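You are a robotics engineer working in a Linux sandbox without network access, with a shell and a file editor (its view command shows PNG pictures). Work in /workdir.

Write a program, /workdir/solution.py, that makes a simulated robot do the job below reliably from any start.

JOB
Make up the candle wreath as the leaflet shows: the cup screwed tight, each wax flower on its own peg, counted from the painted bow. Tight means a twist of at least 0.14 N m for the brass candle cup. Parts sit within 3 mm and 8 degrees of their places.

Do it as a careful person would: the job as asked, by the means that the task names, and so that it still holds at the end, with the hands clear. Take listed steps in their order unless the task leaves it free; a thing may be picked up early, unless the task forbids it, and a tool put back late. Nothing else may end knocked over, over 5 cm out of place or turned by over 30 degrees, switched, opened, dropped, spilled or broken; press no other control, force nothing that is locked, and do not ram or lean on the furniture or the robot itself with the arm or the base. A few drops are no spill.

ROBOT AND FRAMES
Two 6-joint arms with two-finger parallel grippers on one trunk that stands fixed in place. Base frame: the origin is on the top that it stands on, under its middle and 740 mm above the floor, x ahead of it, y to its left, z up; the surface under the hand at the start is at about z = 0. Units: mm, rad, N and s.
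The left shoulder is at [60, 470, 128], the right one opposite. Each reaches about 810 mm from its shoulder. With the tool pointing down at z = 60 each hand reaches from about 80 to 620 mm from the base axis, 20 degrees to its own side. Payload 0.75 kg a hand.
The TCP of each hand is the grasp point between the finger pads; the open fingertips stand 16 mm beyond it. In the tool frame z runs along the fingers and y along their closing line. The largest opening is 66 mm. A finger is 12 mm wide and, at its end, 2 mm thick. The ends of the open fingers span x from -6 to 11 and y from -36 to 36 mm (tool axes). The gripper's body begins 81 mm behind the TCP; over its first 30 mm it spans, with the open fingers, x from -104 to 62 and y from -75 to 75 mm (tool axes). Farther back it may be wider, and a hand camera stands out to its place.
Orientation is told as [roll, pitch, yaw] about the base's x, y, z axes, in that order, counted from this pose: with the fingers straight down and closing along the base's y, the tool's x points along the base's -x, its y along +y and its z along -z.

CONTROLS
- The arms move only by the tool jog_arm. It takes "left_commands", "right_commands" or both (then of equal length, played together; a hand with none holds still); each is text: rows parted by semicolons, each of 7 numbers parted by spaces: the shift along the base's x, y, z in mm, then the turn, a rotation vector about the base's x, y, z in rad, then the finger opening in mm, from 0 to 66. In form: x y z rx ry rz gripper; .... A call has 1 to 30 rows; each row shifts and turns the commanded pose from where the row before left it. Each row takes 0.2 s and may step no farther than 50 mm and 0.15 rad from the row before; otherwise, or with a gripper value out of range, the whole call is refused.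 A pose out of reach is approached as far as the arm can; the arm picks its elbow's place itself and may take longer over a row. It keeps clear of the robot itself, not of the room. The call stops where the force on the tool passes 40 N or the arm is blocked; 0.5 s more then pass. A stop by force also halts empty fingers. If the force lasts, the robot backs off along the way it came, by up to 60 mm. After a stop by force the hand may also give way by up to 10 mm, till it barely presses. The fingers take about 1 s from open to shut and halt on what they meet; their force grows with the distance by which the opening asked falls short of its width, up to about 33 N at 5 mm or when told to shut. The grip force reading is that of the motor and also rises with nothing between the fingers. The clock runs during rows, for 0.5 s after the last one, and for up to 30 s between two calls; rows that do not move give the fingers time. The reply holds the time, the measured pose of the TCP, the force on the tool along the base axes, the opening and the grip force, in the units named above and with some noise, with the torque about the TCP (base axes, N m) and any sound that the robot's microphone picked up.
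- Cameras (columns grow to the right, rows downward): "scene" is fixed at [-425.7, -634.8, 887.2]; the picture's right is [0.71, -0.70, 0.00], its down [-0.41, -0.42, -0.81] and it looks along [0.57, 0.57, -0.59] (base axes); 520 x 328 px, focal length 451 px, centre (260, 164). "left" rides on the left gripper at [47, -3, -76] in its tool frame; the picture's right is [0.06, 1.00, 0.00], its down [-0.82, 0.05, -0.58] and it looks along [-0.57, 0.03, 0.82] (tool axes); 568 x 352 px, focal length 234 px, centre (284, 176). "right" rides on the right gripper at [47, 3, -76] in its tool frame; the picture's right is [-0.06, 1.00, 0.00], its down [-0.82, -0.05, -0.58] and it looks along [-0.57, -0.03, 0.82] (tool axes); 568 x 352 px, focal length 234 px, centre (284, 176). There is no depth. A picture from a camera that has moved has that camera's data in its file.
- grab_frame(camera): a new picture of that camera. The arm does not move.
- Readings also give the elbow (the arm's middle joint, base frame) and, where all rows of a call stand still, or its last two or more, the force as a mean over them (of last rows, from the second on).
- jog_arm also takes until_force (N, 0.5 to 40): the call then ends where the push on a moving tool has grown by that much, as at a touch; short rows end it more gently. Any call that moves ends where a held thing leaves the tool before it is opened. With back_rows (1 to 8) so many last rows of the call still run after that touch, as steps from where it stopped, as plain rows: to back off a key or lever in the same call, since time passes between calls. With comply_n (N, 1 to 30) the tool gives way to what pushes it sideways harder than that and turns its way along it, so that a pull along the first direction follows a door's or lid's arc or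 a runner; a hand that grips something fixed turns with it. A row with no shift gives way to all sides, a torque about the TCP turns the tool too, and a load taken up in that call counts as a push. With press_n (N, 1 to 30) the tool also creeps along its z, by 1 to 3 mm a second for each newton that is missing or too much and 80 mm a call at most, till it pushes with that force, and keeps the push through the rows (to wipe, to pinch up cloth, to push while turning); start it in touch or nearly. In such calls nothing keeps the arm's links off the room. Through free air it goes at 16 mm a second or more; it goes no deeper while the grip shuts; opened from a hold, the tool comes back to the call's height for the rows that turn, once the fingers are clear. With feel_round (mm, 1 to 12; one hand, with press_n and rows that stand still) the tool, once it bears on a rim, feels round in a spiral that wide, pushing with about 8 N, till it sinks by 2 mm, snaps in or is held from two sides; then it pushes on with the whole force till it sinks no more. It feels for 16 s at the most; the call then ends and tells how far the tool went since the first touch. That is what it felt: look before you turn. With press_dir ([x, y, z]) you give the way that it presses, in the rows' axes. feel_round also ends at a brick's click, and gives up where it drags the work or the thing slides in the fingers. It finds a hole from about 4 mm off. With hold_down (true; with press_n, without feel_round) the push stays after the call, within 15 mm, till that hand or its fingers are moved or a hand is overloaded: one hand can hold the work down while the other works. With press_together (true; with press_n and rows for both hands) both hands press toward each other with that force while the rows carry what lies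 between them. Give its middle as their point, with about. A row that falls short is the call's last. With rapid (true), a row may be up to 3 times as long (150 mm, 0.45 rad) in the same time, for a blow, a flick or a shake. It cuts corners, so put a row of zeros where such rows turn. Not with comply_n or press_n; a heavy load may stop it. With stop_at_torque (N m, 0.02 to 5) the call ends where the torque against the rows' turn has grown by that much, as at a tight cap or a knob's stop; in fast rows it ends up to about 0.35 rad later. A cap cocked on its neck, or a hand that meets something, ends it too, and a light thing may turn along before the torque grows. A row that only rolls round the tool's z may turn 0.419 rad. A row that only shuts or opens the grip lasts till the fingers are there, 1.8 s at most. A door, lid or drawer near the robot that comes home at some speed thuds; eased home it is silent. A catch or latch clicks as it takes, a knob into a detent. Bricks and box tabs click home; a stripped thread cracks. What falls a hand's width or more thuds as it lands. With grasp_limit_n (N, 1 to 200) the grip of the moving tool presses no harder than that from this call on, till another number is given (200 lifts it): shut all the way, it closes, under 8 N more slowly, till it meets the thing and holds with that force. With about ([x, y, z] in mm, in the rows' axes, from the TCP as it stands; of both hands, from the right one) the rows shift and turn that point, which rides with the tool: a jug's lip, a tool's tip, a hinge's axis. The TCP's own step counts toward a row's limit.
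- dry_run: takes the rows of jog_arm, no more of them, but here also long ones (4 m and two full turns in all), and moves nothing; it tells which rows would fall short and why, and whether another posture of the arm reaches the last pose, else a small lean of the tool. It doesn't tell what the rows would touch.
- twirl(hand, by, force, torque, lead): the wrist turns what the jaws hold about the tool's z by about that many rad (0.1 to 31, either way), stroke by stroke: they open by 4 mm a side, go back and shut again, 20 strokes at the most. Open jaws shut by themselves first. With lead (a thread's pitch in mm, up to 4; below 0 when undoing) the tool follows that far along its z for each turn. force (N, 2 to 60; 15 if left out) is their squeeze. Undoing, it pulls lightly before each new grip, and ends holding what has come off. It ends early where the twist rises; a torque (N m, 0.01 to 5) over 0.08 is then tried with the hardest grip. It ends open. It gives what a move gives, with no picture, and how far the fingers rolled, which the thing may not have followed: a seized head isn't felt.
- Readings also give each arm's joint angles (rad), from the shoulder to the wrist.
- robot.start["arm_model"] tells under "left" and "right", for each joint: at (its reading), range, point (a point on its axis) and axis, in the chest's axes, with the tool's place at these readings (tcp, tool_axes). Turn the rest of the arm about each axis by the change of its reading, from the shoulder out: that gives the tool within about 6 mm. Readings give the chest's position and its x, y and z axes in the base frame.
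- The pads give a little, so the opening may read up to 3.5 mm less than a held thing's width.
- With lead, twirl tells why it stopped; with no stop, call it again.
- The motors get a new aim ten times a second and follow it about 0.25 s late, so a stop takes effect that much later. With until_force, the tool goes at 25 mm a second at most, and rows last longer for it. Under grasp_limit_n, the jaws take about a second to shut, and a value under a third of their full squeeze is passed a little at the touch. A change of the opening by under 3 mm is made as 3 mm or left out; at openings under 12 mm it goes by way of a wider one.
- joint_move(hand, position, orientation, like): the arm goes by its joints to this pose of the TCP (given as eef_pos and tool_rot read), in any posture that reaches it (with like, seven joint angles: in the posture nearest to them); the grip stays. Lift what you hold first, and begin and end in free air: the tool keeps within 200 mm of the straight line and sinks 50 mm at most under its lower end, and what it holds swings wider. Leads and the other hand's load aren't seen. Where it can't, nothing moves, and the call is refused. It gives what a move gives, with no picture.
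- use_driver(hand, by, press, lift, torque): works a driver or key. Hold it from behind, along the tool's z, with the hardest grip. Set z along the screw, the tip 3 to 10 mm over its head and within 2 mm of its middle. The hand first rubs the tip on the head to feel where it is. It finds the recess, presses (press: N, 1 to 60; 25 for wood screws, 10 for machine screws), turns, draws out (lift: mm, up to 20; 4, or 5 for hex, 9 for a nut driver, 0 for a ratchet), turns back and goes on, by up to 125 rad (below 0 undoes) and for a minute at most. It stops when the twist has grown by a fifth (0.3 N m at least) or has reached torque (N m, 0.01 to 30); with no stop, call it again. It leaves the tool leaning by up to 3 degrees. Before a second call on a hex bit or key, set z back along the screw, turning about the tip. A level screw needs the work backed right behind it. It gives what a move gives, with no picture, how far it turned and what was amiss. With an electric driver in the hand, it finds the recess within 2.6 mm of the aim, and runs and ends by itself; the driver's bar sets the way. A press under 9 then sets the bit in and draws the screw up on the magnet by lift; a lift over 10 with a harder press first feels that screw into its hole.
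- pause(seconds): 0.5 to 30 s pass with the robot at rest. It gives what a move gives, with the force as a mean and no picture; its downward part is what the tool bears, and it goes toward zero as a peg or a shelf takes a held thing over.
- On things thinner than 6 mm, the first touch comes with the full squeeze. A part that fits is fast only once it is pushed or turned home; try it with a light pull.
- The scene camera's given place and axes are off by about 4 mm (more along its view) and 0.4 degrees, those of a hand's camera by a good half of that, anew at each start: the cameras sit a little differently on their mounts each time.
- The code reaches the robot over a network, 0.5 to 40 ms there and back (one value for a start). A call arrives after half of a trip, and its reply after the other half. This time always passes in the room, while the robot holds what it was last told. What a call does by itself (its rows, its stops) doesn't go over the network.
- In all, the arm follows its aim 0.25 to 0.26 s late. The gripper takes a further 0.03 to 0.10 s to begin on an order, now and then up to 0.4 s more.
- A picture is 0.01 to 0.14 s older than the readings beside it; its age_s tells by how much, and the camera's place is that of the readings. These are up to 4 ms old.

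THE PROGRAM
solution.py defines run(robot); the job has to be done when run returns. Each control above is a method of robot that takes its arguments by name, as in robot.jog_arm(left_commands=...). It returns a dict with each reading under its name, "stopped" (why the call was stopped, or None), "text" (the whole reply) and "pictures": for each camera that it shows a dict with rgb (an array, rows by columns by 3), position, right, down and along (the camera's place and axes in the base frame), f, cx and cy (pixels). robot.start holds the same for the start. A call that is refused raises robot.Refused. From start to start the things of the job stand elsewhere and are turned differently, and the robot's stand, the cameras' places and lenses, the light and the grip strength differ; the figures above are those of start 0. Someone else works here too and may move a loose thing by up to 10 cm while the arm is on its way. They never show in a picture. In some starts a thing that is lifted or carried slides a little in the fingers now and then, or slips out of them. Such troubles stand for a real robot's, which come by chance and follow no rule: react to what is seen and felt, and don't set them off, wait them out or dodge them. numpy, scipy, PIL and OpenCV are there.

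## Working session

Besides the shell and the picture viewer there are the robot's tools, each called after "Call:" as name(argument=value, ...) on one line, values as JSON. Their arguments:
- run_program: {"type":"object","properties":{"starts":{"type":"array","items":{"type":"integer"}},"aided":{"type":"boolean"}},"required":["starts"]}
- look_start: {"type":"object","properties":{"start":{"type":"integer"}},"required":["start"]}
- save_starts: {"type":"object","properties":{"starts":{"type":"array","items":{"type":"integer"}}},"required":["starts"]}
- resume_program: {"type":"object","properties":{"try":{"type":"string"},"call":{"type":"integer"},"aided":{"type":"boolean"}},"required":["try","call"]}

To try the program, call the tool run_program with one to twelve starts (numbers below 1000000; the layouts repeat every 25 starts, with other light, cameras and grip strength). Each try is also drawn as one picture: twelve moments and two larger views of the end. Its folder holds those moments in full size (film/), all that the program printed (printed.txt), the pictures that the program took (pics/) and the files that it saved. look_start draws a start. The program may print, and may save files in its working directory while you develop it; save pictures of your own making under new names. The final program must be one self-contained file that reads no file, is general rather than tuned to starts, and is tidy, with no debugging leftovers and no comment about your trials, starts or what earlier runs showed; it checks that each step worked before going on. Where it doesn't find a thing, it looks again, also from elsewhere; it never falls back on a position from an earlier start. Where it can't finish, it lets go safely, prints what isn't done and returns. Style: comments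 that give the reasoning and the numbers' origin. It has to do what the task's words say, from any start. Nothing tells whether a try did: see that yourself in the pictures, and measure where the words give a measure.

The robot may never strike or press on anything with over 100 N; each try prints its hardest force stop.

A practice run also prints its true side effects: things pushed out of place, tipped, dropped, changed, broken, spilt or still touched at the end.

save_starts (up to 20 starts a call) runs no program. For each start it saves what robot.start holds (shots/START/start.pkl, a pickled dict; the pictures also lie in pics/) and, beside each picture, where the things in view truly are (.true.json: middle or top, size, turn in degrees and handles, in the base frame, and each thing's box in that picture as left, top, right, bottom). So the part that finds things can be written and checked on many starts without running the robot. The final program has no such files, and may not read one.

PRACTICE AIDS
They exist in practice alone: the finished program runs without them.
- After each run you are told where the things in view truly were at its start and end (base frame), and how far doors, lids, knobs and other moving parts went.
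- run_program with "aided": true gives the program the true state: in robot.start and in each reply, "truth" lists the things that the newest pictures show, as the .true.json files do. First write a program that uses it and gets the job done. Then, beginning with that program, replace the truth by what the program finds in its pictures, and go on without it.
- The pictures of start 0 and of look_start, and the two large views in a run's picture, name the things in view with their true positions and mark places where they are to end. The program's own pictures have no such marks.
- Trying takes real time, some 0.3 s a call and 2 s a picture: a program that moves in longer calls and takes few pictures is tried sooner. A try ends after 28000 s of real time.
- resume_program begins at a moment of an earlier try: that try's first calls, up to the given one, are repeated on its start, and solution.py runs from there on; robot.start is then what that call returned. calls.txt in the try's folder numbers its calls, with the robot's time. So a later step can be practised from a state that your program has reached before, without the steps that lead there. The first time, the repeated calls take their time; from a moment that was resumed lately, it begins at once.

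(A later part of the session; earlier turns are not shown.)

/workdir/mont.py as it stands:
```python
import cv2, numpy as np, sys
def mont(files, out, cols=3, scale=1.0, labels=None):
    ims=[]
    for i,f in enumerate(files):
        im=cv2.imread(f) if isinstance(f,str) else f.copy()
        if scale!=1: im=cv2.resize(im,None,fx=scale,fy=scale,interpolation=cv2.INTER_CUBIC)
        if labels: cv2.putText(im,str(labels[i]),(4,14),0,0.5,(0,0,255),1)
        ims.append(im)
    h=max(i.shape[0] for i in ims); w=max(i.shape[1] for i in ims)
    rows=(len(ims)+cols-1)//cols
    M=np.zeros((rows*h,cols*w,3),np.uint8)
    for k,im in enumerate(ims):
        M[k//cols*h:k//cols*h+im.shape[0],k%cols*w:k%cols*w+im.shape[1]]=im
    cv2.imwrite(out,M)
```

```bash
cd /workdir && sed -n 1000,1460p solution.py
```

```text
    def anchor(self):
        """Rows only ever add to a command that isn't told. A joint move sets it to a known pose."""
        self.aim, self.trail = self.reading[:3, :3], np.zeros(6)
        self.take(self.robot.joint_move(
            hand=self.hand, position=self.reading[:3, 3].tolist(), like=list(self.reply[self.hand + "_joint angles"]),
            orientation=Rotation.from_matrix(self.aim @ TOOL_DOWN).as_euler("xyz").tolist()))

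    def jog(self, rows, **options):
        """Plays rows of shifts and turns, split to the limits of a row and a call. A stop is a setback."""
        counts = [int(max(np.linalg.norm(row[:3]) / 49.5, np.linalg.norm(row[3:]) / 0.148)) + 1 for row in rows]
        rows = [row / count for row, count in zip(rows, counts) for _ in range(count)]
        for first in range(0, len(rows), 30):
            text = "; ".join(" ".join(f"{v:.5f}" for v in (*row, self.opening)) for row in rows[first:first + 30])
            self.take(self.robot.jog_arm(**{self.hand + "_commands": text}, **options))
            for row in rows[first:first + 30]:
                self.aim = turn(row[3:]) @ self.aim
            if self.reply["stopped"]:
                self.halt(self.reply["stopped"])

    def halt(self, reason):
        """A call that ends early leaves the command where the arm is."""
        self.trail, self.aim = np.zeros(6), self.reading[:3, :3]
        raise Setback(reason)

    def drive(self, path):
        """Goes through joint readings. Rows add to the command, which leads each joint by its trail,
        and is tipped against the arm's sag; that tilt turns with the waist, not with the tool."""
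        joints, trail, aim, rows = self.joints, self.trail, self.aim, []
        command = self.link.pose(joints + trail)
        sag = about(2, -joints[0]) @ aim @ command[:3, :3].T @ about(2, joints[0])
        for goal in path:
            turning = np.abs(goal - joints) > 0.0005
            trail = np.where(turning, np.sign(goal - joints) * self.TRAIL, trail)
            joints = np.where(turning, goal, joints)
            before, command = frame(aim, command[:3, 3]), self.link.pose(joints + trail)
            aim = about(2, joints[0]) @ sag @ about(2, -joints[0]) @ command[:3, :3]
            rows.append(gap(before, frame(aim, command[:3, 3])))
        self.jog(rows)
        self.trail = np.clip(joints + trail - self.joints, -self.TRAIL, self.TRAIL)

    def follow(self, poses):
        """Goes through true poses and comes to rest. A row that is out of reach ends a call without a stop;
        that shows by a miss beyond what sag and friction explain, and the next path then keeps more to spare."""
        self.drive([self.link.joints(pose) - self.zeros for pose in poses + poses[-1:]] or [self.joints])
        miss = gap(self.pose, poses[-1]) if poses else STILL
        if np.linalg.norm(miss[:3]) > 30 or np.linalg.norm(miss[3:]) > 0.2:
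            self.spare = 0.3
            self.halt(f"the {self.hand} hand didn't get where it was sent")
        self.spare = 0.05

    def move(self, goal):
        self.follow(self.path([self.polar(self.pose), self.polar(goal)], step=20.0))

    def move_over(self, goal, height):
        """Comes to rest that high over the goal, and turned like it to within 1.5 degrees if it can."""
        for _ in range(3):
            self.move(shifted(goal, UP * height))
            if np.linalg.norm(gap(self.pose, goal)[3:]) < 0.026:
                break

    def miss(self, goal, point):
        """The way that a point of the tool still has to go."""
        return carry(goal, point) - carry(self.pose, point)

    def sidestep(self, shift, point):
        """A row that shifts a point of the tool sideways. The heavy joints stick and jump, so a small
        shift is left to the wrist's light ones (to the waist, where the wrist is nearly straight)."""
        q = self.joints + self.zeros
        used = np.eye(6)[[3 if abs(np.sin(q[4])) > 0.5 else 0, 4]]
        lever = np.array([self.miss(self.link.pose(q + joint * 1e-4), point)[:2] / 1e-4 for joint in used])
        turns = shift[:2] @ np.linalg.pinv(lever) @ used
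        if flat(shift) > 4 or np.abs(turns).max() > 0.06:  # 4 mm on a level lever take 0.05 rad at most
            return np.r_[shift[:2], np.zeros(4)]
        return gap(self.link.pose(self.joints), self.link.pose(self.joints + turns))

    def roll(self, angle):
        """A row that turns the last joint alone, clockwise as the tool sees it."""
        return np.r_[0, 0, 0, self.aim[:, 2] * angle]

    def press(self, force, rows, step=STILL, **options):
        """Creeps down (up, for a force below 0) until it pushes with that force, and makes a step meanwhile.
        Returns how far it sank."""
        height, joints = self.pose[2, 3], self.joints
        self.jog([step] + [STILL] * (rows - 1), press_n=abs(force), press_dir=[0, 0, -1 if force > 0 else 1], **options)
        turns = self.joints - joints
        self.trail = np.where(np.abs(turns) > 0.002, np.sign(turns) * self.TRAIL, self.trail)
        return height - self.pose[2, 3]

    def lower(self, goal, until, point=(0, 0, 0)):
        """Steers a point of the tool down to `until` mm over its goal, or till it bears with 3 N. Returns its
        height. Joints that keep turning one way trail evenly, so corrections on the way down hold to half a mm."""
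        idle = 0  # rows without headway; the joints' friction alone accounts for a few
        while idle < 8 and (miss := self.miss(goal, point))[2] < -until:
            rows = int(np.clip((-miss[2] - until) / 2.5, 1, 4))  # it sinks by about 2 mm in each
            idle = idle + rows if self.press(3, rows, self.sidestep(0.8 * miss, point)) < 0.4 else 0
        return -self.miss(goal, point)[2]

    def hop(self, goal, until, point):
        """Creeps up till a point of the tool is `until` mm over its goal, which leaves it up to 5 mm
        higher, and steps over the goal. A plain row as short as that is lost in the joints' friction."""
        for _ in range(16):
            if -self.miss(goal, point)[2] < until:
                self.press(-3, 1)
        for share in (0.55, 1.0):  # two steps, each small enough for the wrist
            self.jog([self.sidestep(share * self.miss(goal, point), point)])

    def bear(self, force):
        """Presses down until it sinks no more."""
        for _ in range(6):
            if self.press(force, 6) < 0.6:
                break

    def grip(self, opening):
        self.opening = min(OPEN, opening)
        self.jog([STILL])

    def let_go(self, opening):
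        self.load = None
        self.grip(opening)


# ------------------------------------------------------------------ planning

LEANS = (0.0, 0.15, -0.15, 0.3, -0.3, 0.45, -0.45)  # a leaning hand reaches farther, and past the leaflet
TURNING_LEANS = np.linspace(-0.6, 0.87, 21)  # at both ends the gripper's body stays 20 mm over the table
LOOK_RISE = 58.0  # from this far above a place the fingertips and load clear a rose even if the arm sags
STROKE = 2.6  # the wrist rolls from this far back to this far forward
HOPELESS = 20.0  # the cost of a stance that leaves no room at all
# The ways across, in order of preference: (rise, least and greatest distance from the shoulder).
DETOURS = ((0, 0, 900), (0, 300, 900), (0, 0, 480), (50, 300, 420), (100, 330, 360), (160, 360, 360))


def route(room, arm, goal):
    """Poses that take the hand's shape to the goal: up, across and down, drawn in or raised if need be."""
    start, end = arm.polar(arm.pose), arm.polar(goal)
    posts, shape = room.posts(), arm.shape
    floor = max(room.cruise - (shape @ pose[2, :3]).min() for pose in (arm.pose, goal))
    most, best = -np.inf, None
    for rise, inner, outer in DETOURS:
        corners = []
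        for corner, order in ((start, 1), (end, -1)):
            raised = np.r_[corner[:2], max(corner[2], floor), corner[3:]]
            drawn = np.r_[corner[0], np.clip(corner[1], inner, outer), raised[2] + rise, corner[3:]]
            corners += [raised, drawn][::order]
        room_left = min([min(room.clearance(arm.points(pose, shape), posts), (1.3 - arm.strain(pose)) * 100)
                         for pose in arm.path(corners)], default=np.inf)
        if room_left > most + 3:
            most, best = room_left, corners
        if room_left > 10:
            break
    # A load is carried gently, at 70 mm a second: one that slips out at speed tumbles as it lands.
    return arm.path([start, *best, end], 14.0 if arm.load else 38.0)


def cramp(room, arm, poses, shape, posts):
    """The cost of having less than 8 mm of room round the hand."""
    return max(0.0, 8 - min(room.clearance(arm.points(pose, shape), posts) for pose in poses)) ** 2 / 4


def stance(room, arm, foot, kind, lean, thing):
    """The yaw at which this arm best takes up or sets down a part at `foot`, which is that of `thing`,
    a loose part or a seat. Returns its cost and the yaw. Turning and leaning cost little, a strained
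    posture up to 4, and less than 8 mm of room round the hand rapidly more."""
    shape, posts = hand_points(kind.opening if isinstance(thing, Part) else kind.release), room.posts(thing)
    posts = posts[np.hypot(*(posts[:, :2] - foot[:2]).T) - posts[:, 2] < 260]  # the hand can't meet the others
    yaws = sorted(np.linspace(-2.7, 2.7, 55), key=lambda yaw: abs(yaw - room.swing))
    if thing is CUP_SEAT:  # upright, and wound back for the first stroke
        yaws = [STROKE] if lean == 0 else []
    if thing is CANDLE_SEAT and lean > 0:  # the candle's foot would hide the ring from the camera
        yaws = []
    best = (np.inf, 0.0)
    for yaw in yaws:
        cost = 0.2 * abs(yaw - room.swing) + 8 * lean**2
        if cost >= best[0]:
            break
        pose = tool_pose(foot + UP * kind.grip, arm.heading(foot) + yaw, lean)
        looks = [arm.lookout(pose, foot, rise, row) for rise, row in ((LOOK_RISE, 35), (90, 85))]  # on the way there
        strain = max(arm.strain(pose), arm.strain(looks[0]) - 0.3)
        cost += 4 * strain**2
        if strain < 1 and cost < best[0]:
            best = min(best, (cost + cramp(room, arm, [pose] + looks, shape, posts), arm.heading(foot) + yaw))
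    return best


def turning_grasps(room, arm, part, middle, axis):
    """The ways to take a fallen part across its axis, so that a change of lean turns it toward upright.
    Each is (cost, lean, pose, lean for setting it down). Where the hand has no room to lean, the part is
    hardly turned, but gets to a bare place for the next go."""
    shape, posts = hand_points(OPEN), room.posts(part)
    for yaw, lean in itertools.product(np.linspace(-2.7, 2.7, 55), TURNING_LEANS[::4]):
        pose = tool_pose(middle, arm.heading(middle) + yaw, lean)
        pose = shifted(pose, -9 * pose[:3, 2])  # the middle lies 7 mm from the fingertips
        pose = shifted(pose, UP * max(0.0, part.foot[2] + 3 - carry(pose, shape)[:, 2].min()))
        ahead, across, up = axis @ about(2, arm.heading(middle) + yaw)
        if abs(across) < 0.2 and arm.strain(pose) < 1:  # the pads square up what is left of that
            tilts = np.abs(wrap(np.arctan2(ahead, up) + lean - TURNING_LEANS))
            if part.kind is CANDLE:  # more than 0.3 rad from standing or lying, it would topple and roll away
                tilts[np.abs(np.sin(2 * tilts)) > 0.56] = np.pi
            cost = 8 * tilts.min() + 5 * abs(across) + 0.2 * abs(yaw - room.swing) + 4 * arm.strain(pose) ** 2
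            yield cost + cramp(room, arm, [pose], shape, posts), lean, pose, TURNING_LEANS[tilts.argmin()]


def free_spot(room, kind, users):
    """The bare place on the table that suits these (arm, lean) best, 35 mm or more from anything."""
    posts = room.posts()
    spots = [np.array([x, y, 0.0]) for x in range(100, 520, 25) for y in range(-350, 375, 25)]
    # Asked 60 mm under the table's top, the clearance is the distance as seen from above.
    spots = [spot for spot in spots if room.clearance(spot[None] - UP * 60, posts) > kind.radius + 35
             and all(flat(spot - place) > 70 for place in room.barred)]
    spots.sort(key=lambda spot: sum((flat(spot - arm.link.shoulder) - 400) ** 2 for arm, _ in users))  # mid-reach
    return min(spots[:24:2], key=lambda spot: sum(
        stance(room, arm, spot, kind, lean, Part(kind, spot))[0] for arm, lean in users))


# ------------------------------------------------------------------ looking

class Lookout:
    """Keeps the room's map and the arms' calibration up to date, and takes the hands about."""

    SPOTS = np.array([(x, y, 0.0) for x in range(0, 620, 40) for y in range(-400, 680, 40)])  # all that the arms reach
    SHARED = between(SPOTS[:, 0], 100, 570) & between(SPOTS[:, 1], -170, 370)  # those between them, where the work is
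    OVERLOOKED = 0.15  # the chance that a view of a spot misses what lies there

    def __init__(self, robot):
        self.robot = robot
        self.calibration = Calibration()
        self.arms = [Arm(robot, hand, self.calibration) for hand in HANDS]
        self.room = Room()

    def look(self, arm):
        return arm.view(self.robot.grab_frame(camera=arm.hand)["pictures"][arm.hand])

    def travel(self, arm, goal):
        """Only one arm is out at a time, so the two can't meet."""
        for other in self.arms:
            if other is not arm:
                self.park(other)
        if arm.parked:
            arm.anchor()
        arm.parked = False
        arm.follow(route(self.room, arm, goal))

    def park(self, arm):
        """In front of its own shoulder, over all that stands on the table."""
        if not arm.parked:
            arm.follow(route(self.room, arm, tool_pose([300, 440 * arm.side, 260], 0)))
            arm.parked = True

    def looker(self, point):
        """The arm that best looks at a point; one that is out already or empty is preferred."""
        arm = min(self.arms, key=lambda arm: flat(point - arm.link.shoulder) + 100 * arm.parked + 150 * bool(arm.load))
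        arm.opening = 0.0 if arm.load else OPEN
        return arm

    # ---- the board

    def scene_view(self, picture, moved=None, pose=None):
        """The scene camera's view past the arms, as they stand or with one moved to this pose."""
        view = View(picture, camera_pose(picture))
        for arm in self.arms:
            for limb in arm.limbs(pose if arm is moved else arm.pose):
                view.hide(limb, 0)
        return view

    def overview(self):
        """The table as the scene camera sees it with the arms parked. That camera may stand
        behind an arm; the arm then swings aside for a second picture, which fills in the first."""
        for arm in self.arms:
            self.park(arm)
        picture = self.robot.grab_frame(camera="scene")["pictures"]["scene"]
        view = self.scene_view(picture)
        hidden = self.SPOTS[self.SHARED & (view.sample(1 - view.free, self.SPOTS) > 0)]
        if len(hidden) < 20:  # spots; the board covers 21
            return view
        options = [(arm, arm.pose_at([heading, radius, 290, 0, 0]))  # over all that stands on the table
                   for arm, heading, radius in itertools.product(self.arms, (-1.3, -0.7, 0.7, 1.3), (250, 330))]
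        options = [(arm, pose) for arm, pose in options
                   if self.room.clearance(arm.points(pose, arm.shape), self.room.posts()) > 15]
        self.travel(*max(options, key=lambda option: self.scene_view(picture, *option).share(hidden)))
        second = self.robot.grab_frame(camera="scene")["pictures"]["scene"]
        both = View({**picture, "rgb": np.where(view.free[..., None], picture["rgb"], second["rgb"])}, view.pose)
        both.free = view.free | self.scene_view(second).free
        return both

    def glance(self):
        """Finds the leaflet and the board roughly, and returns the overview. A distant scene camera
        blurs the garland away; the hands' cameras then look for the board from high over the table."""
        overview, sweep, best = self.overview(), self.sweep(np.float64(self.SHARED)), -np.inf
        if self.room.leaflet is None:
            self.room.leaflet = find_leaflet([overview])
        for view in itertools.chain([overview], itertools.islice(sweep, 4)):
            place, agreement, share = find_board(view, self.room, (300, 100, 0), (300, 400, np.pi))  # all within reach
            if agreement * share > best:
                best, self.room.board = agreement * share, level_pose(*place, BOARD_TOP)
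            if best > 0.45:
                break
        return overview

    def poses_over(self, arm, point, leans, distances):
        """Safe poses that have this point in the middle of the picture, or in the strip over a load."""
        posts, ray = self.room.posts(), arm.sight(55) * 1.3 if arm.load else np.array([0, 0, 1])
        for yaw, lean, distance in itertools.product(np.linspace(-2.6, 2.6, 9), leans, distances):
            pose = tool_pose([0, 0, 0], arm.heading(point) + yaw, lean + 0.3 * bool(arm.load))
            pose = shifted(pose, point - carry(pose @ arm.mount, ray * distance))
            # Before calibration the hand may be 20 mm lower than it is read, and 30 mm aside.
            pose = shifted(pose, UP * max(0, self.room.cruise + 19 - carry(pose, arm.shape)[:, 2].min()))
            pose = arm.within_reach(pose, 575)
            if arm.strain(pose) < 0.7 and self.room.clearance(arm.points(pose, arm.shape), posts) > 30:
                yield pose

    def board_poses(self, arm, leans, distances):
        """Poses over the board, each with the view that it would give and the pegs in that."""
        view, pegs = arm.blank(), carry(self.room.board, PEGS + PEG_MIDDLE)
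        for pose in self.poses_over(arm, self.room.board[:3, 3], leans, distances):
            view.pose, view.joints = pose @ arm.mount, arm.link.joints(pose) - arm.zeros
            numbers = np.flatnonzero(view.sample(view.free, pegs) > 0.9)
            if len(numbers) > (3 if arm.load else 5):
                yield pose, view, numbers

    def calibration_poses(self, arm):
        """The five poses from which the pegs tell most about this arm, in the order of the wrist's roll."""
        options = [(pose, self.calibration.information(arm, view, numbers))
                   for pose, view, numbers in self.board_poses(arm, (-0.6, -0.3, 0, 0.3), (210, 280, 360))]
        known, chosen = np.linalg.inv(self.calibration.spread), []
        while options and len(chosen) < 5:
            pose, information = options.pop(np.argmax([np.linalg.slogdet(known + more)[1] for _, more in options]))
            known = known + information
            chosen.append(pose)
        return sorted(chosen, key=lambda pose: arm.polar(pose)[3])

    def learn(self, arm, view):
        """Improves the calibration from the pegs in this view. True if they fitted."""
        # 48 mm allow for the uncalibrated hand; less than half a peg's pitch of yaw keeps the count right.
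        place = find_board(view, self.room, self.calibration.place, (48, 48, 0.1))[0]
        learnt = self.calibration.learn(arm, view, *find_pegs(view, carry(level_pose(*place, BOARD_TOP), PEGS), 18))
        self.room.board = level_pose(*self.calibration.place, BOARD_TOP)
        return learnt

    def calibrate(self, arm, excused):
        """Takes five views of the board and returns them. All but `excused` have to agree;
        one that shows too few pegs agrees if the garland does."""
        views, odd = [], []
        for pose in self.calibration_poses(arm):
            self.travel(arm, pose)
            views.append(self.look(arm))
            if not self.learn(arm, views[-1]):
                odd.append(views[-1])
        for view in views:
            view.pose = arm.camera(view.joints, self.calibration.state)
        fits = [find_board(view, self.room, self.calibration.place, (24, 24, 0)) for view in odd]
        wrong = sum(agreement < 0.5 or flat(place - self.calibration.place) > 7 for place, agreement, _ in fits)
        if len(odd) > 1 + excused or wrong > excused:
            raise Setback("the views of the board don't agree")
        return views

    def prepare(self):
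        """Calibrates the arms and maps the table. Both arms are measured against the one board,
        so if that is moved meanwhile, all is done anew."""
        for attempt in range(6):
            with suppress(Setback):
                self.calibration.begin(np.zeros(3))  # what an earlier attempt learnt isn't trusted
                overview = self.glance()
                if attempt % 2:  # from afar, something else may have been taken for the bow
                    self.review()
                self.calibration.begin(place_of(self.room.board))
                views = [view for arm in self.arms for view in self.calibrate(arm, attempt // 2)]
                # The scene camera's slanting sight alone places the leaflet only to some 20 mm.
                self.room.leaflet = find_leaflet([overview] + views)
                self.search(views)
                for part in self.room.loose:
                    self.room.widen(part.foot, 150)  # the kit is laid out with that much room
                return
        raise Setback("the board's pegs don't show well enough")

    def review(self, swing=0.0):
        """Finds the board anew, within 120 mm or else with the scene camera, and returns a view of it.
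        Only the bow tells one peg from the next, so a view without the bow doesn't count."""
        room = self.room
        for attempt in range(8):
            middle = room.board[:3, 3]
            arm = self.looker(middle) if attempt < 4 else self.arms[attempt // 2 % 2]
            # A steep view of many pegs and the bow is best. Further attempts look from other sides, and with both arms.
            yaw = arm.polar(arm.pose)[3] + swing + min(attempt, 1)
            options = [(len(numbers) + 4 * view.share(carry(room.board, BOW)) - view.slant(middle)
                        - (0.3 + attempt + swing) * abs(wrap(arm.polar(pose)[3] - yaw)), pose)
                       for pose, view, numbers in self.board_poses(arm, (-0.45, -0.3, 0), (290,))]
            if options:
                self.travel(arm, max(options, key=lambda option: option[0])[1])
                view = self.look(arm)
                place, agreement, share = find_board(view, room, place_of(room.board), (120, 120, np.pi))
                if agreement > 0.5 and share > 0.35:
                    bow = view.sample(view.bow() * view.free, carry(level_pose(*place, BOARD_TOP), BOW)).mean() > 0.45
                    room.board = level_pose(*place[:2], place[2] if bow else place_of(room.board)[2], BOARD_TOP)
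                    if bow and share > (0.5 if arm.load else 0.9 - 0.05 * attempt):
                        return view
                    continue
            self.glance()
        raise Setback("the board isn't to be found")

    # ---- the loose parts

    def notice(self, view):
        """Brings the map of the loose parts up to date from a view. Closer views count for more."""
        room, free, seen = self.room, view.free, []
        middle = room.board[:3, 3]
        fitted = [view.shape(seat.kind.outline + room.foot(seat), 3) for seat in room.fitted]
        unhidden = free * ~np.any(fitted + [leaflet_shape(view, room)], axis=0)
        table, unclaimed = ~view.shape(carry(room.board, circle(BOARD_RADIUS - 2))), unhidden.copy()
        # What no upright shape explains may be a fallen part, unless another one is known to stand there.
        for find, kind in [(find_parts, kind) for kind in KINDS] + [(find_fallen, k) for k in KINDS if room.astray(k)]:
            view.free = unclaimed * table
            feet = [foot for foot in find(view, kind, 0.0) if room.on_table(foot)]
            view.free = unclaimed
            if room.astray(kind) or any(part.kind is kind and part.foot[2] > 0 for part in room.loose):
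                feet += [foot for foot in find(view, kind, BOARD_TOP) if flat(foot - middle) < BOARD_RADIUS - 5]
            if find is find_fallen:
                others = [part for part in room.loose if part.upright or part in seen]
                feet = [foot for foot in feet if all(flat(foot - part.foot) > part.kind.radius + 15 for part in others)]
            for foot in feet:
                refuted = any(part.kind is kind and flat(part.foot - foot) < 25 for part in room.refuted)
                if view.scale(foot) > 0.9 or not refuted:  # only a close look overrules a close look
                    seen.append(self.enter(kind, foot, view.scale(foot)))
                    view.hide(kind.outline + foot, 0)
        view.free = unhidden
        for part in room.loose:
            if part not in seen and view.plain(part.foot, 0.75) and view.share(part.kind.outline + part.foot) > 0.9:
                part.credit -= view.scale(part.foot)
        # Nothing lies under the board, and nothing floats at its height beside it.
        room.loose = [part for part in room.loose
                      if part.credit > 0 and (part.foot[2] > 0) == (flat(part.foot - middle) < BOARD_RADIUS)]
        view.free = free

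    def look_round(self, point):
        """Views of a point from four sides, as far as the arm gets round it."""
        arm, views = self.looker(point), []
        poses = list(self.poses_over(arm, point, (0.2, -0.3, 0), (220, 260)))
        if len(poses) < 4:  # close to its shoulder the arm has to look from farther out
            poses = list(self.poses_over(arm, point, (0.2, -0.3, 0, 0.45), (220, 260, 300)))
        for k in sorted({round(share * (len(poses) - 1)) for share in (0.05, 0.35, 0.65, 0.95) if poses}):
            self.travel(arm, poses[k])
            views.append(self.look(arm))
            self.notice(views[-1])
        return views

    def enter(self, kind, foot, weight):
        """Two parts can't stand within 35 mm of each other, so that is the same one."""
        part = next((part for part in self.room.loose if part.kind is kind and flat(part.foot - foot) < 35), None)
        if part is None:
            part = Part(kind, foot, 0.0, upright=kind not in self.room.handled)
            self.room.loose.append(part)
        if weight > 0.7 * part.credit or flat(part.foot - foot) > 12:  # a better view, or it has moved
            part.foot = foot
        part.credit = min(1.2, part.credit + weight)  # so that one close view can still remove it
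        return part

    def shown(self, view):
        """Which spots of the table a view shows well enough to find any part there."""
        free = view.free * ~leaflet_shape(view, self.room)
        parts = self.SPOTS[:, None] + np.r_[circle(25, 0, 4), circle(20, 50, 4)]
        return view.plain(self.SPOTS, 0.7) & (view.sample(free, parts).min(1) > 0.9)
```

```bash
cd /workdir && sed -n 1460,1921p solution.py
```

```text
        return view.plain(self.SPOTS, 0.7) & (view.sample(free, parts).min(1) > 0.9)

    def table_poses(self, arm):
        """Safe poses high over the table, each with its arm and the spots that it would show."""
        view, posts, shape = arm.blank(), self.room.posts(), hand_points(OPEN)
        for heading, radius, z, yaw in itertools.product(
                np.arange(-1.5, 1.0, 0.35) * arm.side, (230, 330, 430), (250, 310), np.linspace(-2.4, 2.4, 7)):
            pose = arm.pose_at([heading, radius, z, yaw, -0.3])
            if arm.strain(pose) < 0.9 and self.room.clearance(arm.points(pose, shape), posts) > 25:
                view.pose = pose @ arm.mount
                yield arm, pose, self.shown(view)

    def sweep(self, unseen):
        """Takes views of the table one by one, each from where it shows most of the spots' weight in `unseen`."""
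        options = [option for arm in self.arms if not arm.load for option in self.table_poses(arm)]
        while options:
            arm, pose, shown = options.pop(np.argmax([unseen @ shown / (1 + arm.parked) for arm, _, shown in options]))
            arm.opening = OPEN
            self.travel(arm, pose)
            yield self.look(arm)
            unseen[shown] *= self.OVERLOOKED

    def search(self, views=(), near=None):
        """Looks over the table till no part is missing, beginning with views that are already there.
        A place where something has just happened is looked at first, and from two sides."""
        unseen = np.ones(len(self.SPOTS))
        if near is not None:
            unseen += 50 * (np.linalg.norm(self.SPOTS - near, axis=1) < 110)  # things are moved by up to 100 mm
        for view in views:
            self.notice(view)
            unseen[self.shown(view)] *= self.OVERLOOKED
        sweep = self.sweep(unseen)
        for count in range(16):
            if not any(map(self.room.missing, KINDS)) and (near is None or count > 1):
                break
            self.notice(next(sweep))


# ------------------------------------------------------------------ the job

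class Job(Lookout):
    THREAD = 8 * np.pi  # the cup goes home in four turns of 1 mm
    TWIST = 0.22  # the 0.14 N m that are asked, and twice the 0.04 N m by which the torque's reading scatters
    PUSH = 6  # N on the cup, so that the board's friction on the table keeps it from turning along

    def __init__(self, robot):
        super().__init__(robot)
        self.users = list(itertools.product(self.arms, LEANS))  # the ways to hold a part: (arm, lean)
        self.tight = False
        self.wound = 0.0  # how far the cup has been turned on its thread
        self.idling = []  # the wrist's torque while the cup ran freely
        self.setbacks = dict.fromkeys(SEATS, 0)
        self.failed = []  # the (seat, user) with which a part couldn't be taken up
        self.scene = None  # where a part was last reached for, or lost

    # ---- taking up

    def straddle(self, arm, kind, foot, yaw, lean, rise):
        """Brings the open fingers down on either side of a part."""
        grasp = tool_pose(foot + UP * kind.grip, yaw, lean)
        arm.move_over(grasp, rise)
        if arm.lower(grasp, 1.2) > 6:  # the table may be met that much early; a part's top is higher
            raise Setback(f"the fingers met something on their way down to the {kind.name}")

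    def shut(self, arm, kind):
        arm.grip(0)
        if not arm.holds(kind):
            arm.grip(kind.opening)
            raise Setback(f"the fingers didn't close on the {kind.name}")

    def approach(self, arm, part, lean):
        """Brings the open fingers round a loose part. Returns the last view from above, its foot and the yaw."""
        room, kind = self.room, part.kind
        arm.opening = kind.opening
        # The first look is from a height that is safe whatever has been moved, the second from close by.
        for rise, row in ((room.cruise + 16 - kind.grip, 85), (LOOK_RISE + 4 * (kind is CANDLE), 65)):
            before = part.foot
            cost, yaw = stance(room, arm, before, kind, lean, part)
            if cost > HOPELESS:
                raise Setback(f"there is no room round the {kind.name}")
            grasp = tool_pose(before + UP * kind.grip, yaw, lean)
            self.travel(arm, arm.lookout(grasp, before + UP * kind.face, rise, row))
            above = self.look(arm)
            self.notice(above)
            foot, agreement = measure_part(above, kind, part.foot)
            if agreement < 0.5:
                room.refute(part)
            if agreement < 0.5 or flat(part.foot - before) > 15:  # farther off, the stance may no longer fit
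                raise Setback(f"the {kind.name} isn't where it was")
        self.straddle(arm, kind, foot, yaw, lean, rise)
        return above, foot, yaw

    def pick(self, arm, part, lean, seat):
        """Takes a part and measures where it sits in the fingers. The arm's height may be a few mm out,
        so that is measured first; then one slanting sight tells where the fingers have pushed the part."""
        kind = part.kind
        above, foot, yaw = self.approach(arm, part, lean)
        seen, agreement = measure_in_depth(above, self.look(arm), kind, foot)
        if agreement < 0.45:
            raise Setback(f"the {kind.name} isn't between the fingers")
        height = foot[2] + 0.6 * (seen[2] - foot[2])  # the sights are little surer than the arm
        arm.lower(tool_pose(np.r_[seen[:2], height + kind.grip], yaw, lean), 3.0)
        self.shut(arm, kind)
        held = self.look(arm)
        arm.load = Load(seat, lean, held, np.r_[measure_part(held, kind, seen)[0][:2], height])
        self.room.forget(part)
        self.room.handled.add(kind)

    def turn_over(self, part, seat, pose):
        """Takes up a part that lies in this pose, leaning one way, to put it aside leaning the other way.
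        That turns it by up to 84 degrees, so one that is upside down takes two goes."""
        kind = part.kind
        middle = carry(pose, UP * kind.height / 2)
        plans = [(cost + 8 * self.failed.count((seat, (arm, lean))), arm, lean, grasp, after) for arm in self.arms
                 for cost, lean, grasp, after in turning_grasps(self.room, arm, part, middle, pose[:3, 2])]
        cost, arm, lean, grasp, after = min(plans, key=lambda plan: plan[0], default=[np.inf] * 5)
        if cost > 2 * HOPELESS:  # the tilt that is left costs up to as much again
            raise Setback(f"there is no room round the fallen {kind.name}")
        self.failed.append((seat, (arm, lean)))
        arm.opening = OPEN
        self.travel(arm, shifted(grasp, UP * 50))
        self.straddle(arm, kind, grasp[:3, 3] - UP * kind.grip, *yaw_and_lean(grasp), 50)
        self.shut(arm, kind)
        arm.load = TippedLoad(seat, after, carry(inverse(arm.pose) @ pose, kind.outline))
        self.room.forget(part)
        self.failed.pop()

    def set_up(self, part, seat):
        """Finds out how a part lies that may have fallen, and turns it unless it is upright."""
        self.scene = part.foot
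        pose, overlap = find_attitude(self.look_round(part.foot + UP * 15), part.kind, part.foot)
        if overlap < 0.55:  # a true fit has 0.7 to 0.95
            self.room.refute(part)
        if part not in self.room.loose:
            raise Setback(f"the {part.kind.name} isn't where it was")
        self.room.widen(part.foot)
        part.upright = pose[2, 2] > 0.99 and pose[2, 3] < part.foot[2] + 8
        if not part.upright:
            print(f"{seat.name}: the {part.kind.name} has fallen over")
            self.setbacks[seat] += 1
            self.turn_over(part, seat, pose)

    def placing_costs(self, seat):
        """For each user the cost of setting the part down, and the cost from which on it is better
        handed over by way of the table: a second grasp is worth avoiding, but not at any price."""
        foot = self.room.foot(seat)
        costs = {(arm, lean): stance(self.room, arm, foot, seat.kind, lean, seat)[0] for arm, lean in self.users}
        return costs, min(costs.values()) + 3

    def fetch(self, seat):
        """Takes up a part for this seat, in the way that best suits both its place and the seat.
        One that has fallen on the board is taken first, and may itself be what blocks the seat."""
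        room, kind = self.room, seat.kind
        if not any(part.kind is kind for part in room.loose):
            self.search()
        parts = sorted((part for part in room.loose if part.kind is kind), key=lambda part: -part.credit)
        if not parts:
            room.refuted.clear()  # one of those may have been it after all
            raise Setback(f"no {kind.name} is in sight")
        doubted, parts = ([part for part in parts if part.upright == upright] for upright in (False, True))
        if doubted and room.astray(kind):
            return self.set_up(doubted[0], seat)
        parts = parts[:room.wanted(kind)]
        for part in parts:
            room.widen(part.foot)
        placing, relay = self.placing_costs(seat)
        plans = [(stance(room, arm, part.foot, kind, lean, part)[0] + 2 * self.failed.count((seat, (arm, lean)))
                  + (min(placing[arm, lean], 3) - 8 if part.foot[2] else min(placing[arm, lean], relay)),
                  part, arm, lean) for part in parts for arm, lean in self.users]
        cost, part, arm, lean = min(plans, key=lambda plan: plan[0])
        self.scene = part.foot
        if cost > HOPELESS:
            raise Setback(f"no hand can take the {kind.name} to its seat")
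        self.failed.append((seat, (arm, lean)))  # it stays on that list if a setback cuts this short
        self.pick(arm, part, lean, seat)
        self.failed.pop()

    # ---- setting down

    def bring(self, arm, foot, thing, rise):
        """Takes the load over a place so that the camera sees that past it, near the picture's top.
        Returns the view and the yaw."""
        load = arm.load
        cost, yaw = stance(self.room, arm, foot, load.kind, load.planned, thing)
        if cost > HOPELESS:
            raise Setback(f"there is no room to set the {load.kind.name} down")
        target, row = foot, 35
        if thing in (RING_SEAT, CANDLE_SEAT):  # the whole of the cup's mouth has to show
            target, row = self.room.board[:3, 3] + UP * CUP.height, 50
        self.travel(arm, arm.lookout(load.tool_pose(foot, yaw), target, rise, row))
        return self.look(arm), yaw

    def check_load(self, arm, view):
        """One picture can't tell which way a load has slid, so it is then put aside and taken up anew.
        The garland behind it can fake a slide, so that is believed three times at most."""
        load, free = arm.load, view.free
        foot, view.free = carry(view.tool, load.foot), view.past_fingers
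        seen, agreement = measure_part(view, load.kind, foot)
        view.free = free
        if (flat(seen - foot) > 3.5 or agreement < 0.35) and self.setbacks[load.seat] < 3:
            load.doubt()
            raise Slide(f"the {load.kind.name} has slid in the fingers")

    def sight_seat(self, arm, seat, rise):
        """Measures the seat past the load, from the posture in which that will go down.
        Returns its place, the hand's yaw, and the way from there to where the garland suggests it."""
        room = self.room
        for _ in range(3):
            before = room.foot(seat)
            view, yaw = self.bring(arm, before, seat, rise)
            self.check_load(arm, view)
            place, agreement, _ = find_board(view, room, place_of(room.board), (24, 24, 0))  # half a peg's pitch
            board = level_pose(*place, BOARD_TOP)
            foot = find_seat(view, board, seat) if agreement > 0.4 else None
            if foot is None:
                break
            room.board = shifted(room.board, foot - before)
            if flat(foot - before) < 6:  # farther off, it is measured again from right over it
                return foot, yaw, carry(board, seat.place) - foot
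        raise Setback("the board isn't where it was")

    def settle(self, arm, goal, entry):
        """Lowers the load toward the tool's goal until it bears. Returns how high it then is over that."""
        point = arm.load.foot
        arm.lower(goal, entry + 1, point)  # from there on a correction would drag the work
        arm.bear(3)
        if 2.5 < -arm.miss(goal, point)[2] < entry + 2:  # a part that is a little aside sticks on the chamfer
            arm.bear(8)
        if not arm.holds(arm.load.kind):
            raise Setback(f"the {arm.load.kind.name} has slipped out")
        return -arm.miss(goal, point)[2]

    def set_down(self, arm, foot, yaw, rise, entry):
        goal = arm.load.tool_pose(foot, yaw)
        arm.move_over(goal, rise)
        return self.settle(arm, goal, entry)

    def seek_cup(self, arm, foot, yaw, lead, height):
        """While the candle is through the ring (23.5 mm up) but on the cup's rim (11.5 mm up), it hops round,
        first along `lead`, and low enough to take the ring along. Dragged over the rim, it would tip in the
        fingers and pull the ring off. Returns its height."""
        for offset in sorted(circle(3.2, 0, 7), key=lambda offset: -offset @ lead):  # the chamfers catch from 2.5 mm
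            if CANDLE_SEAT.slack < height < 19:
                self.check_load(arm, self.look(arm))
                goal = arm.load.tool_pose(foot + offset, yaw)
                arm.hop(goal, height + 1.5, arm.load.foot)
                height = self.settle(arm, goal, height)
        return height

    def place(self, arm, seat):
        """Where the part bears on a rim instead of going in, it is lifted and tried again, then 2 mm to each side."""
        rise = 45 if seat is CUP_SEAT else LOOK_RISE + 4  # no flowers stand in the cup's way yet
        for offset in [np.zeros(3)] + ([] if seat is CANDLE_SEAT else [np.zeros(3), *circle(2.0, 0, 3)]):
            foot, yaw, lead = self.sight_seat(arm, seat, rise)
            height = self.set_down(arm, foot + offset, yaw, rise, seat.entry)
            if seat is CANDLE_SEAT:
                height = self.seek_cup(arm, foot, yaw, lead, height)
            if height < -8:  # deeper than the arm's error can explain
                raise Setback("the board isn't where it was")
            if height < seat.slack:
                break
        else:
            arm.load.tries = 0
            raise Setback(f"the {seat.kind.name} didn't go down onto its seat")
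        self.room.fitted.append(seat)
        if seat is CUP_SEAT:
            arm.load, self.wound = None, 0.0
            self.screw(arm, holding=True)
        else:
            arm.let_go(seat.kind.release)

    def put_aside(self, arm, taker):
        """Stands the load on a bare place, where `taker` (arm, lean) can take it up."""
        kind = arm.load.kind
        part = Part(kind, free_spot(self.room, kind, [(arm, arm.load.planned), taker]), upright=arm.load.tries > 0)
        view, yaw = self.bring(arm, part.foot, part, self.room.cruise)
        self.notice(view)
        if (self.room.clearance(part.foot[None], self.room.posts()) < kind.radius + 20
                or self.set_down(arm, part.foot, yaw, 50, 0) > arm.load.play + 12):  # the errors of arm and grasp
            arm.load.doubt()  # or else it is the load that hangs lower
            self.room.barred.append(part.foot)
            raise Setback("the bare place has been taken")
        arm.let_go(kind.release)
        self.room.loose.append(part)

    def deliver(self, arm):
        """Takes the load to its seat, or else to where it can be taken there from."""
        load = arm.load
        placing, relay = self.placing_costs(load.seat)
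        self.scene = None
        if load.tries and load.seat in self.due() and placing[arm, load.planned] <= relay:
            load.tries -= 1
            self.place(arm, load.seat)
        else:
            self.put_aside(arm, min(placing, key=placing.get))
        self.inspect()

    # ---- screwing

    def regrip(self, arm, roll):
        """Lets go of the cup, winds the wrist back to `roll` over it, and takes it again where it now stands."""
        foot = self.room.board[:3, 3] + UP * CUP_SEAT.place[2] * max(0.0, 1 - self.wound / self.THREAD)
        yaw = arm.heading(foot) - roll
        grasp = tool_pose(foot + UP * CUP.grip, yaw)
        arm.grip(OPEN)
        if flat(arm.pose[:3, 3] - foot) < 15:
            arm.move(shifted(arm.pose, UP * 30))  # the fingertips then clear the cup's rim by 12 mm
        else:
            self.travel(arm, shifted(grasp, UP * 30))
        arm.move_over(grasp, 30)
        seen, strength = measure_part(self.look(arm), CUP, foot)
        if strength < 0.9:
            raise Setback("the cup isn't where it was")
        self.room.board = shifted(self.room.board, seen - foot)
        self.straddle(arm, CUP, seen, yaw, 0, 30)
        self.shut(arm, CUP)

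    def stroke(self, arm):
        """Turns the cup on as far as the wrist goes. True if it meets resistance before that."""
        while (left := STROKE - arm.joints[5]) > 0.1:
            step = 0.145 if self.wound < self.THREAD - np.pi else 0.06  # the stop comes late, so slowly at the end
            before = arm.joints[5]
            try:
                arm.jog([arm.roll(step)] * min(18, round(left / step)),
                        press_n=self.PUSH, press_dir=[0, 0, -1], stop_at_torque=0.08)  # twice the reading's scatter
                self.idling.append(arm.twist)
            except Setback:
                return True
            finally:
                self.wound += arm.joints[5] - before
        return False

    def tighten(self, arm):
        """Turns on in small steps until the twist beyond the joint's friction, as the mean
        of three readings in a row, is enough. True if it got there."""
        twists, friction = [], np.median(self.idling or [0.1])
        arm.press(self.PUSH, 6, hold_down=True)
        for _ in range(20):
            arm.press(self.PUSH, 4, arm.roll(0.025), hold_down=True)  # about 0.015 N m more each time
            twists.append(arm.twist - friction)
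            if len(twists) > 2 and np.mean(twists[-3:]) > self.TWIST:
                return arm.pose[2, 3] > BOARD_TOP + 18  # fingertips that rub on the board would add to the twist
        return False

    def screw(self, arm, holding):
        """Five strokes cover the thread. A cup that gets tight a turn early is cocked, not home."""
        for _ in range(8):
            if not holding:
                self.regrip(arm, -STROKE)
            resisted, holding = self.stroke(arm), False
            if resisted:
                self.regrip(arm, -1.0)  # a fresh grip, for the fingers creep down the cup while it turns
                self.tight = self.tighten(arm) and self.wound > self.THREAD - 2 * np.pi
                if self.tight:
                    arm.grip(OPEN)
                    return
        raise Setback("the cup doesn't get tight")

    # ---- checking and going on

    def sits(self, view, seat):
        """False if the view shows that this part isn't on its seat. From this far, 6.5 mm can be told."""
        room, foot = self.room, self.room.foot(seat)
        held_fast = self.tight if seat is CUP_SEAT else seat is RING_SEAT and CANDLE_SEAT in room.fitted
        if held_fast or view.share(seat.kind.outline + foot) < 0.8:
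            return True
        seen, agreement = measure_part(view, seat.kind, foot)
        least = 1.15 if seat is RING_SEAT else 0.45  # the bare cup's rims pass for a faint ring
        return agreement > least and flat(seen - foot) < 6.5

    def inspect(self):
        """Checks the fitted parts. One that views from two sides miss on its seat counts as loose again."""
        room = self.room
        doubted = room.fitted
        for swing in (0.0, 1.5):
            view = self.review(swing)
            self.notice(view)
            doubted = [seat for seat in doubted if not self.sits(view, seat)]
            if not doubted:
                return
        room.fitted = [seat for seat in room.fitted if seat not in doubted]
        if RING_SEAT in doubted:  # it may still lie on the cup, where `notice` doesn't look
            foot, strength = fit_rims(view, RING, room.foot(RING_SEAT), 20.0)
            if strength > 1.15:
                room.loose.append(Part(RING, foot))
        self.notice(view)
        raise Setback("not on its seat: " + ", ".join(seat.name for seat in doubted))

    def recover(self):
        """After a setback: lets go of what isn't a load, and looks at what has become of things."""
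        for arm in self.arms:
            if arm.load and not arm.holds(arm.load.kind):
                arm.load, self.scene = None, arm.pose[:3, 3] * [1, 1, 0]
            if arm.opening == 0 and not arm.load:
                arm.let_go(arm.width + 12)
        self.inspect()
        if not any(arm.load for arm in self.arms):
            self.search(near=self.scene)
        self.scene = None

    def done(self, seat):
        return seat in self.room.fitted and (self.tight or seat is not CUP_SEAT)

    def due(self):
        """The seats whose turn it is, in the leaflet's order."""
        stages = ([CUP_SEAT], PEG_SEATS, [RING_SEAT], [CANDLE_SEAT])
        return next(filter(None, ([seat for seat in stage if not self.done(seat)] for stage in stages)), [])

    def next_seat(self):
        """A part that has fallen on the board is first, for it may block the others' seats.
        Of the flowers, those far from the arms are next, while there is most room."""
        fallen = [part.kind for part in self.room.loose if part.foot[2] > 0]
        seats = [seat for seat in SEATS if seat in self.due() or seat.kind in fallen and not self.done(seat)]
        return max(seats, default=None, key=lambda seat: (3 * (seat.kind in fallen) - self.setbacks[seat], min(
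            flat(self.room.foot(seat) - arm.link.shoulder) for arm in self.arms)))

    def work(self):
        self.prepare()
        troubled = False
        for _ in range(120):  # twelve parts take 24 steps, or twice that by way of the table
            holder = next((arm for arm in self.arms if arm.load), None)
            seat = holder.load.seat if holder else self.next_seat()
            if seat is None or self.setbacks[seat] > 11:  # by then each swing has been tried three times
                return
            self.room.swing = (0.0, 0.0, 1.2, -1.2)[self.setbacks[seat] % 4]
            try:
                if troubled:
                    self.recover()
                elif holder:
                    self.deliver(holder)
                elif seat in self.room.fitted:  # the cup, not yet tight
                    placing, _ = self.placing_costs(seat)
                    self.screw(min(placing, key=placing.get)[0], holding=False)
                else:
                    self.fetch(seat)
                troubled = False
            except (Setback, self.robot.Refused) as setback:
                print(f"{seat.name}: {setback}")
                self.setbacks[seat] += 1
                troubled = not isinstance(setback, Slide)

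    def finish(self):
        """Stands down whatever is still held, takes the hands away and tells what isn't done."""
        for arm in self.arms:
            for _ in range(3):
                with suppress(Setback, self.robot.Refused):
                    if arm.load and arm.holds(arm.load.kind):
                        self.put_aside(arm, (arm, arm.load.planned))
                    if arm.opening == 0:
                        arm.let_go(arm.width + 12)
                    self.park(arm)
        undone = [seat.name for seat in SEATS if not self.done(seat)]
        print("Not done: " + "; ".join(undone) if undone else "The wreath is made up.")


def run(robot):
    job = Job(robot)
    try:
        job.work()
    except Exception as trouble:  # whatever it is, the hands still have to let go and clear the work
        print(f"Can't go on: {trouble}")
    job.finish()
```

```bash
cd /workdir && ls && cat show.py && ls -d */059* 059* 2>/dev/null; find . -maxdepth 2 -name "*059*" | head
```

```text
__pycache__
a.txt
b.txt
ba.py
ba0.pkl
ba2.py
base.py
brief.sh
brief2.sh
chk.py
col.py
dense.py
e1.py
e2.py
e3.py
e4.py
e50.py
ed.py
exp.py
exp_base.py
exp_cand.py
exp_drop.py
exp_drop2.py
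exp_full.py
exp_hop.py
exp_prep.py
exp_survey.py
fit.py
floor.pkl
fr.py
leafchk.py
leafchk2.py
lib.py
lib0.py
m.png
mk.sh
mont.py
obs.pkl
old
pics
rp.py
runs
setstat.py
shots
show.py
solution.py
src
start0
t.png
t1.py
t10.py
t11.py
t12.py
t13.py
t14.py
t15.py
t16.py
t17.py
t18.py
t19.py
t2.py
t20.py
t21.py
t22.py
t23.py
t24.py
t25.py
t26.py
t27.py
t28.py
t3.py
t30.py
t31.py
t32.py
t33.py
t34.py
t35.py
t36.py
t37.py
t38.py
t39.py
t4.py
t40.py
t41.py
t42.py
t43.py
t44.py
t45.py
t46.py
t47.py
t48.py
t49.py
t5.py
t50.py
t50b.py
t51.py
t52.py
t6.py
t7.py
t8.py
t9.py
t_att.py
t_ex.py
t_ex2.py
t_ex3.py
t_ext.py
t_floor.py
t_floor2.py
t_g.py
t_g2.py
t_g3.py
t_g4.py
t_lean.py
t_m.py
t_stuck.py
t_tip.py
t_turn.py
t_v.py
truths.py
v
import glob,json,sys,os
from mont import mont
import numpy as np
def frames(run):
    fs=sorted(glob.glob(f'runs/{run}/pics/*.png'),key=lambda f:int(os.path.basename(f).split('_')[0]))[3:]
    calls=[l.split() for l in open(f'runs/{run}/calls.txt')]
    g=[c for c in calls if c[3]=='grab_frame']
    return [(int(c[0]),f) for c,f in zip(g,fs)]
if __name__=='__main__':
    run,a,b=sys.argv[1],int(sys.argv[2]),int(sys.argv[3])
    sel=[(c,f) for c,f in frames(run) if a<=c<=b][:16]
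    for c,f in sel:
        j=json.load(open(f[:-4]+'.json')); print(c,f[-14:],np.round(j['position']),np.round(j['along'],2))
    mont([f for c,f in sel],'m.png',4 if len(sel)>6 else 3,0.62 if len(sel)>6 else 0.85,[c for c,f in sel])
runs/059_start0
runs/059_start1
runs/059_start13
runs/059_start4
runs/059_start5
runs/059_start6
runs/059_start7
runs/059_start9
./runs/059_start13
./runs/059_start9
./runs/059_start6
./runs/059_start4
./runs/059_start5
./runs/059_start1
./runs/059_start7
./runs/059_start0
```

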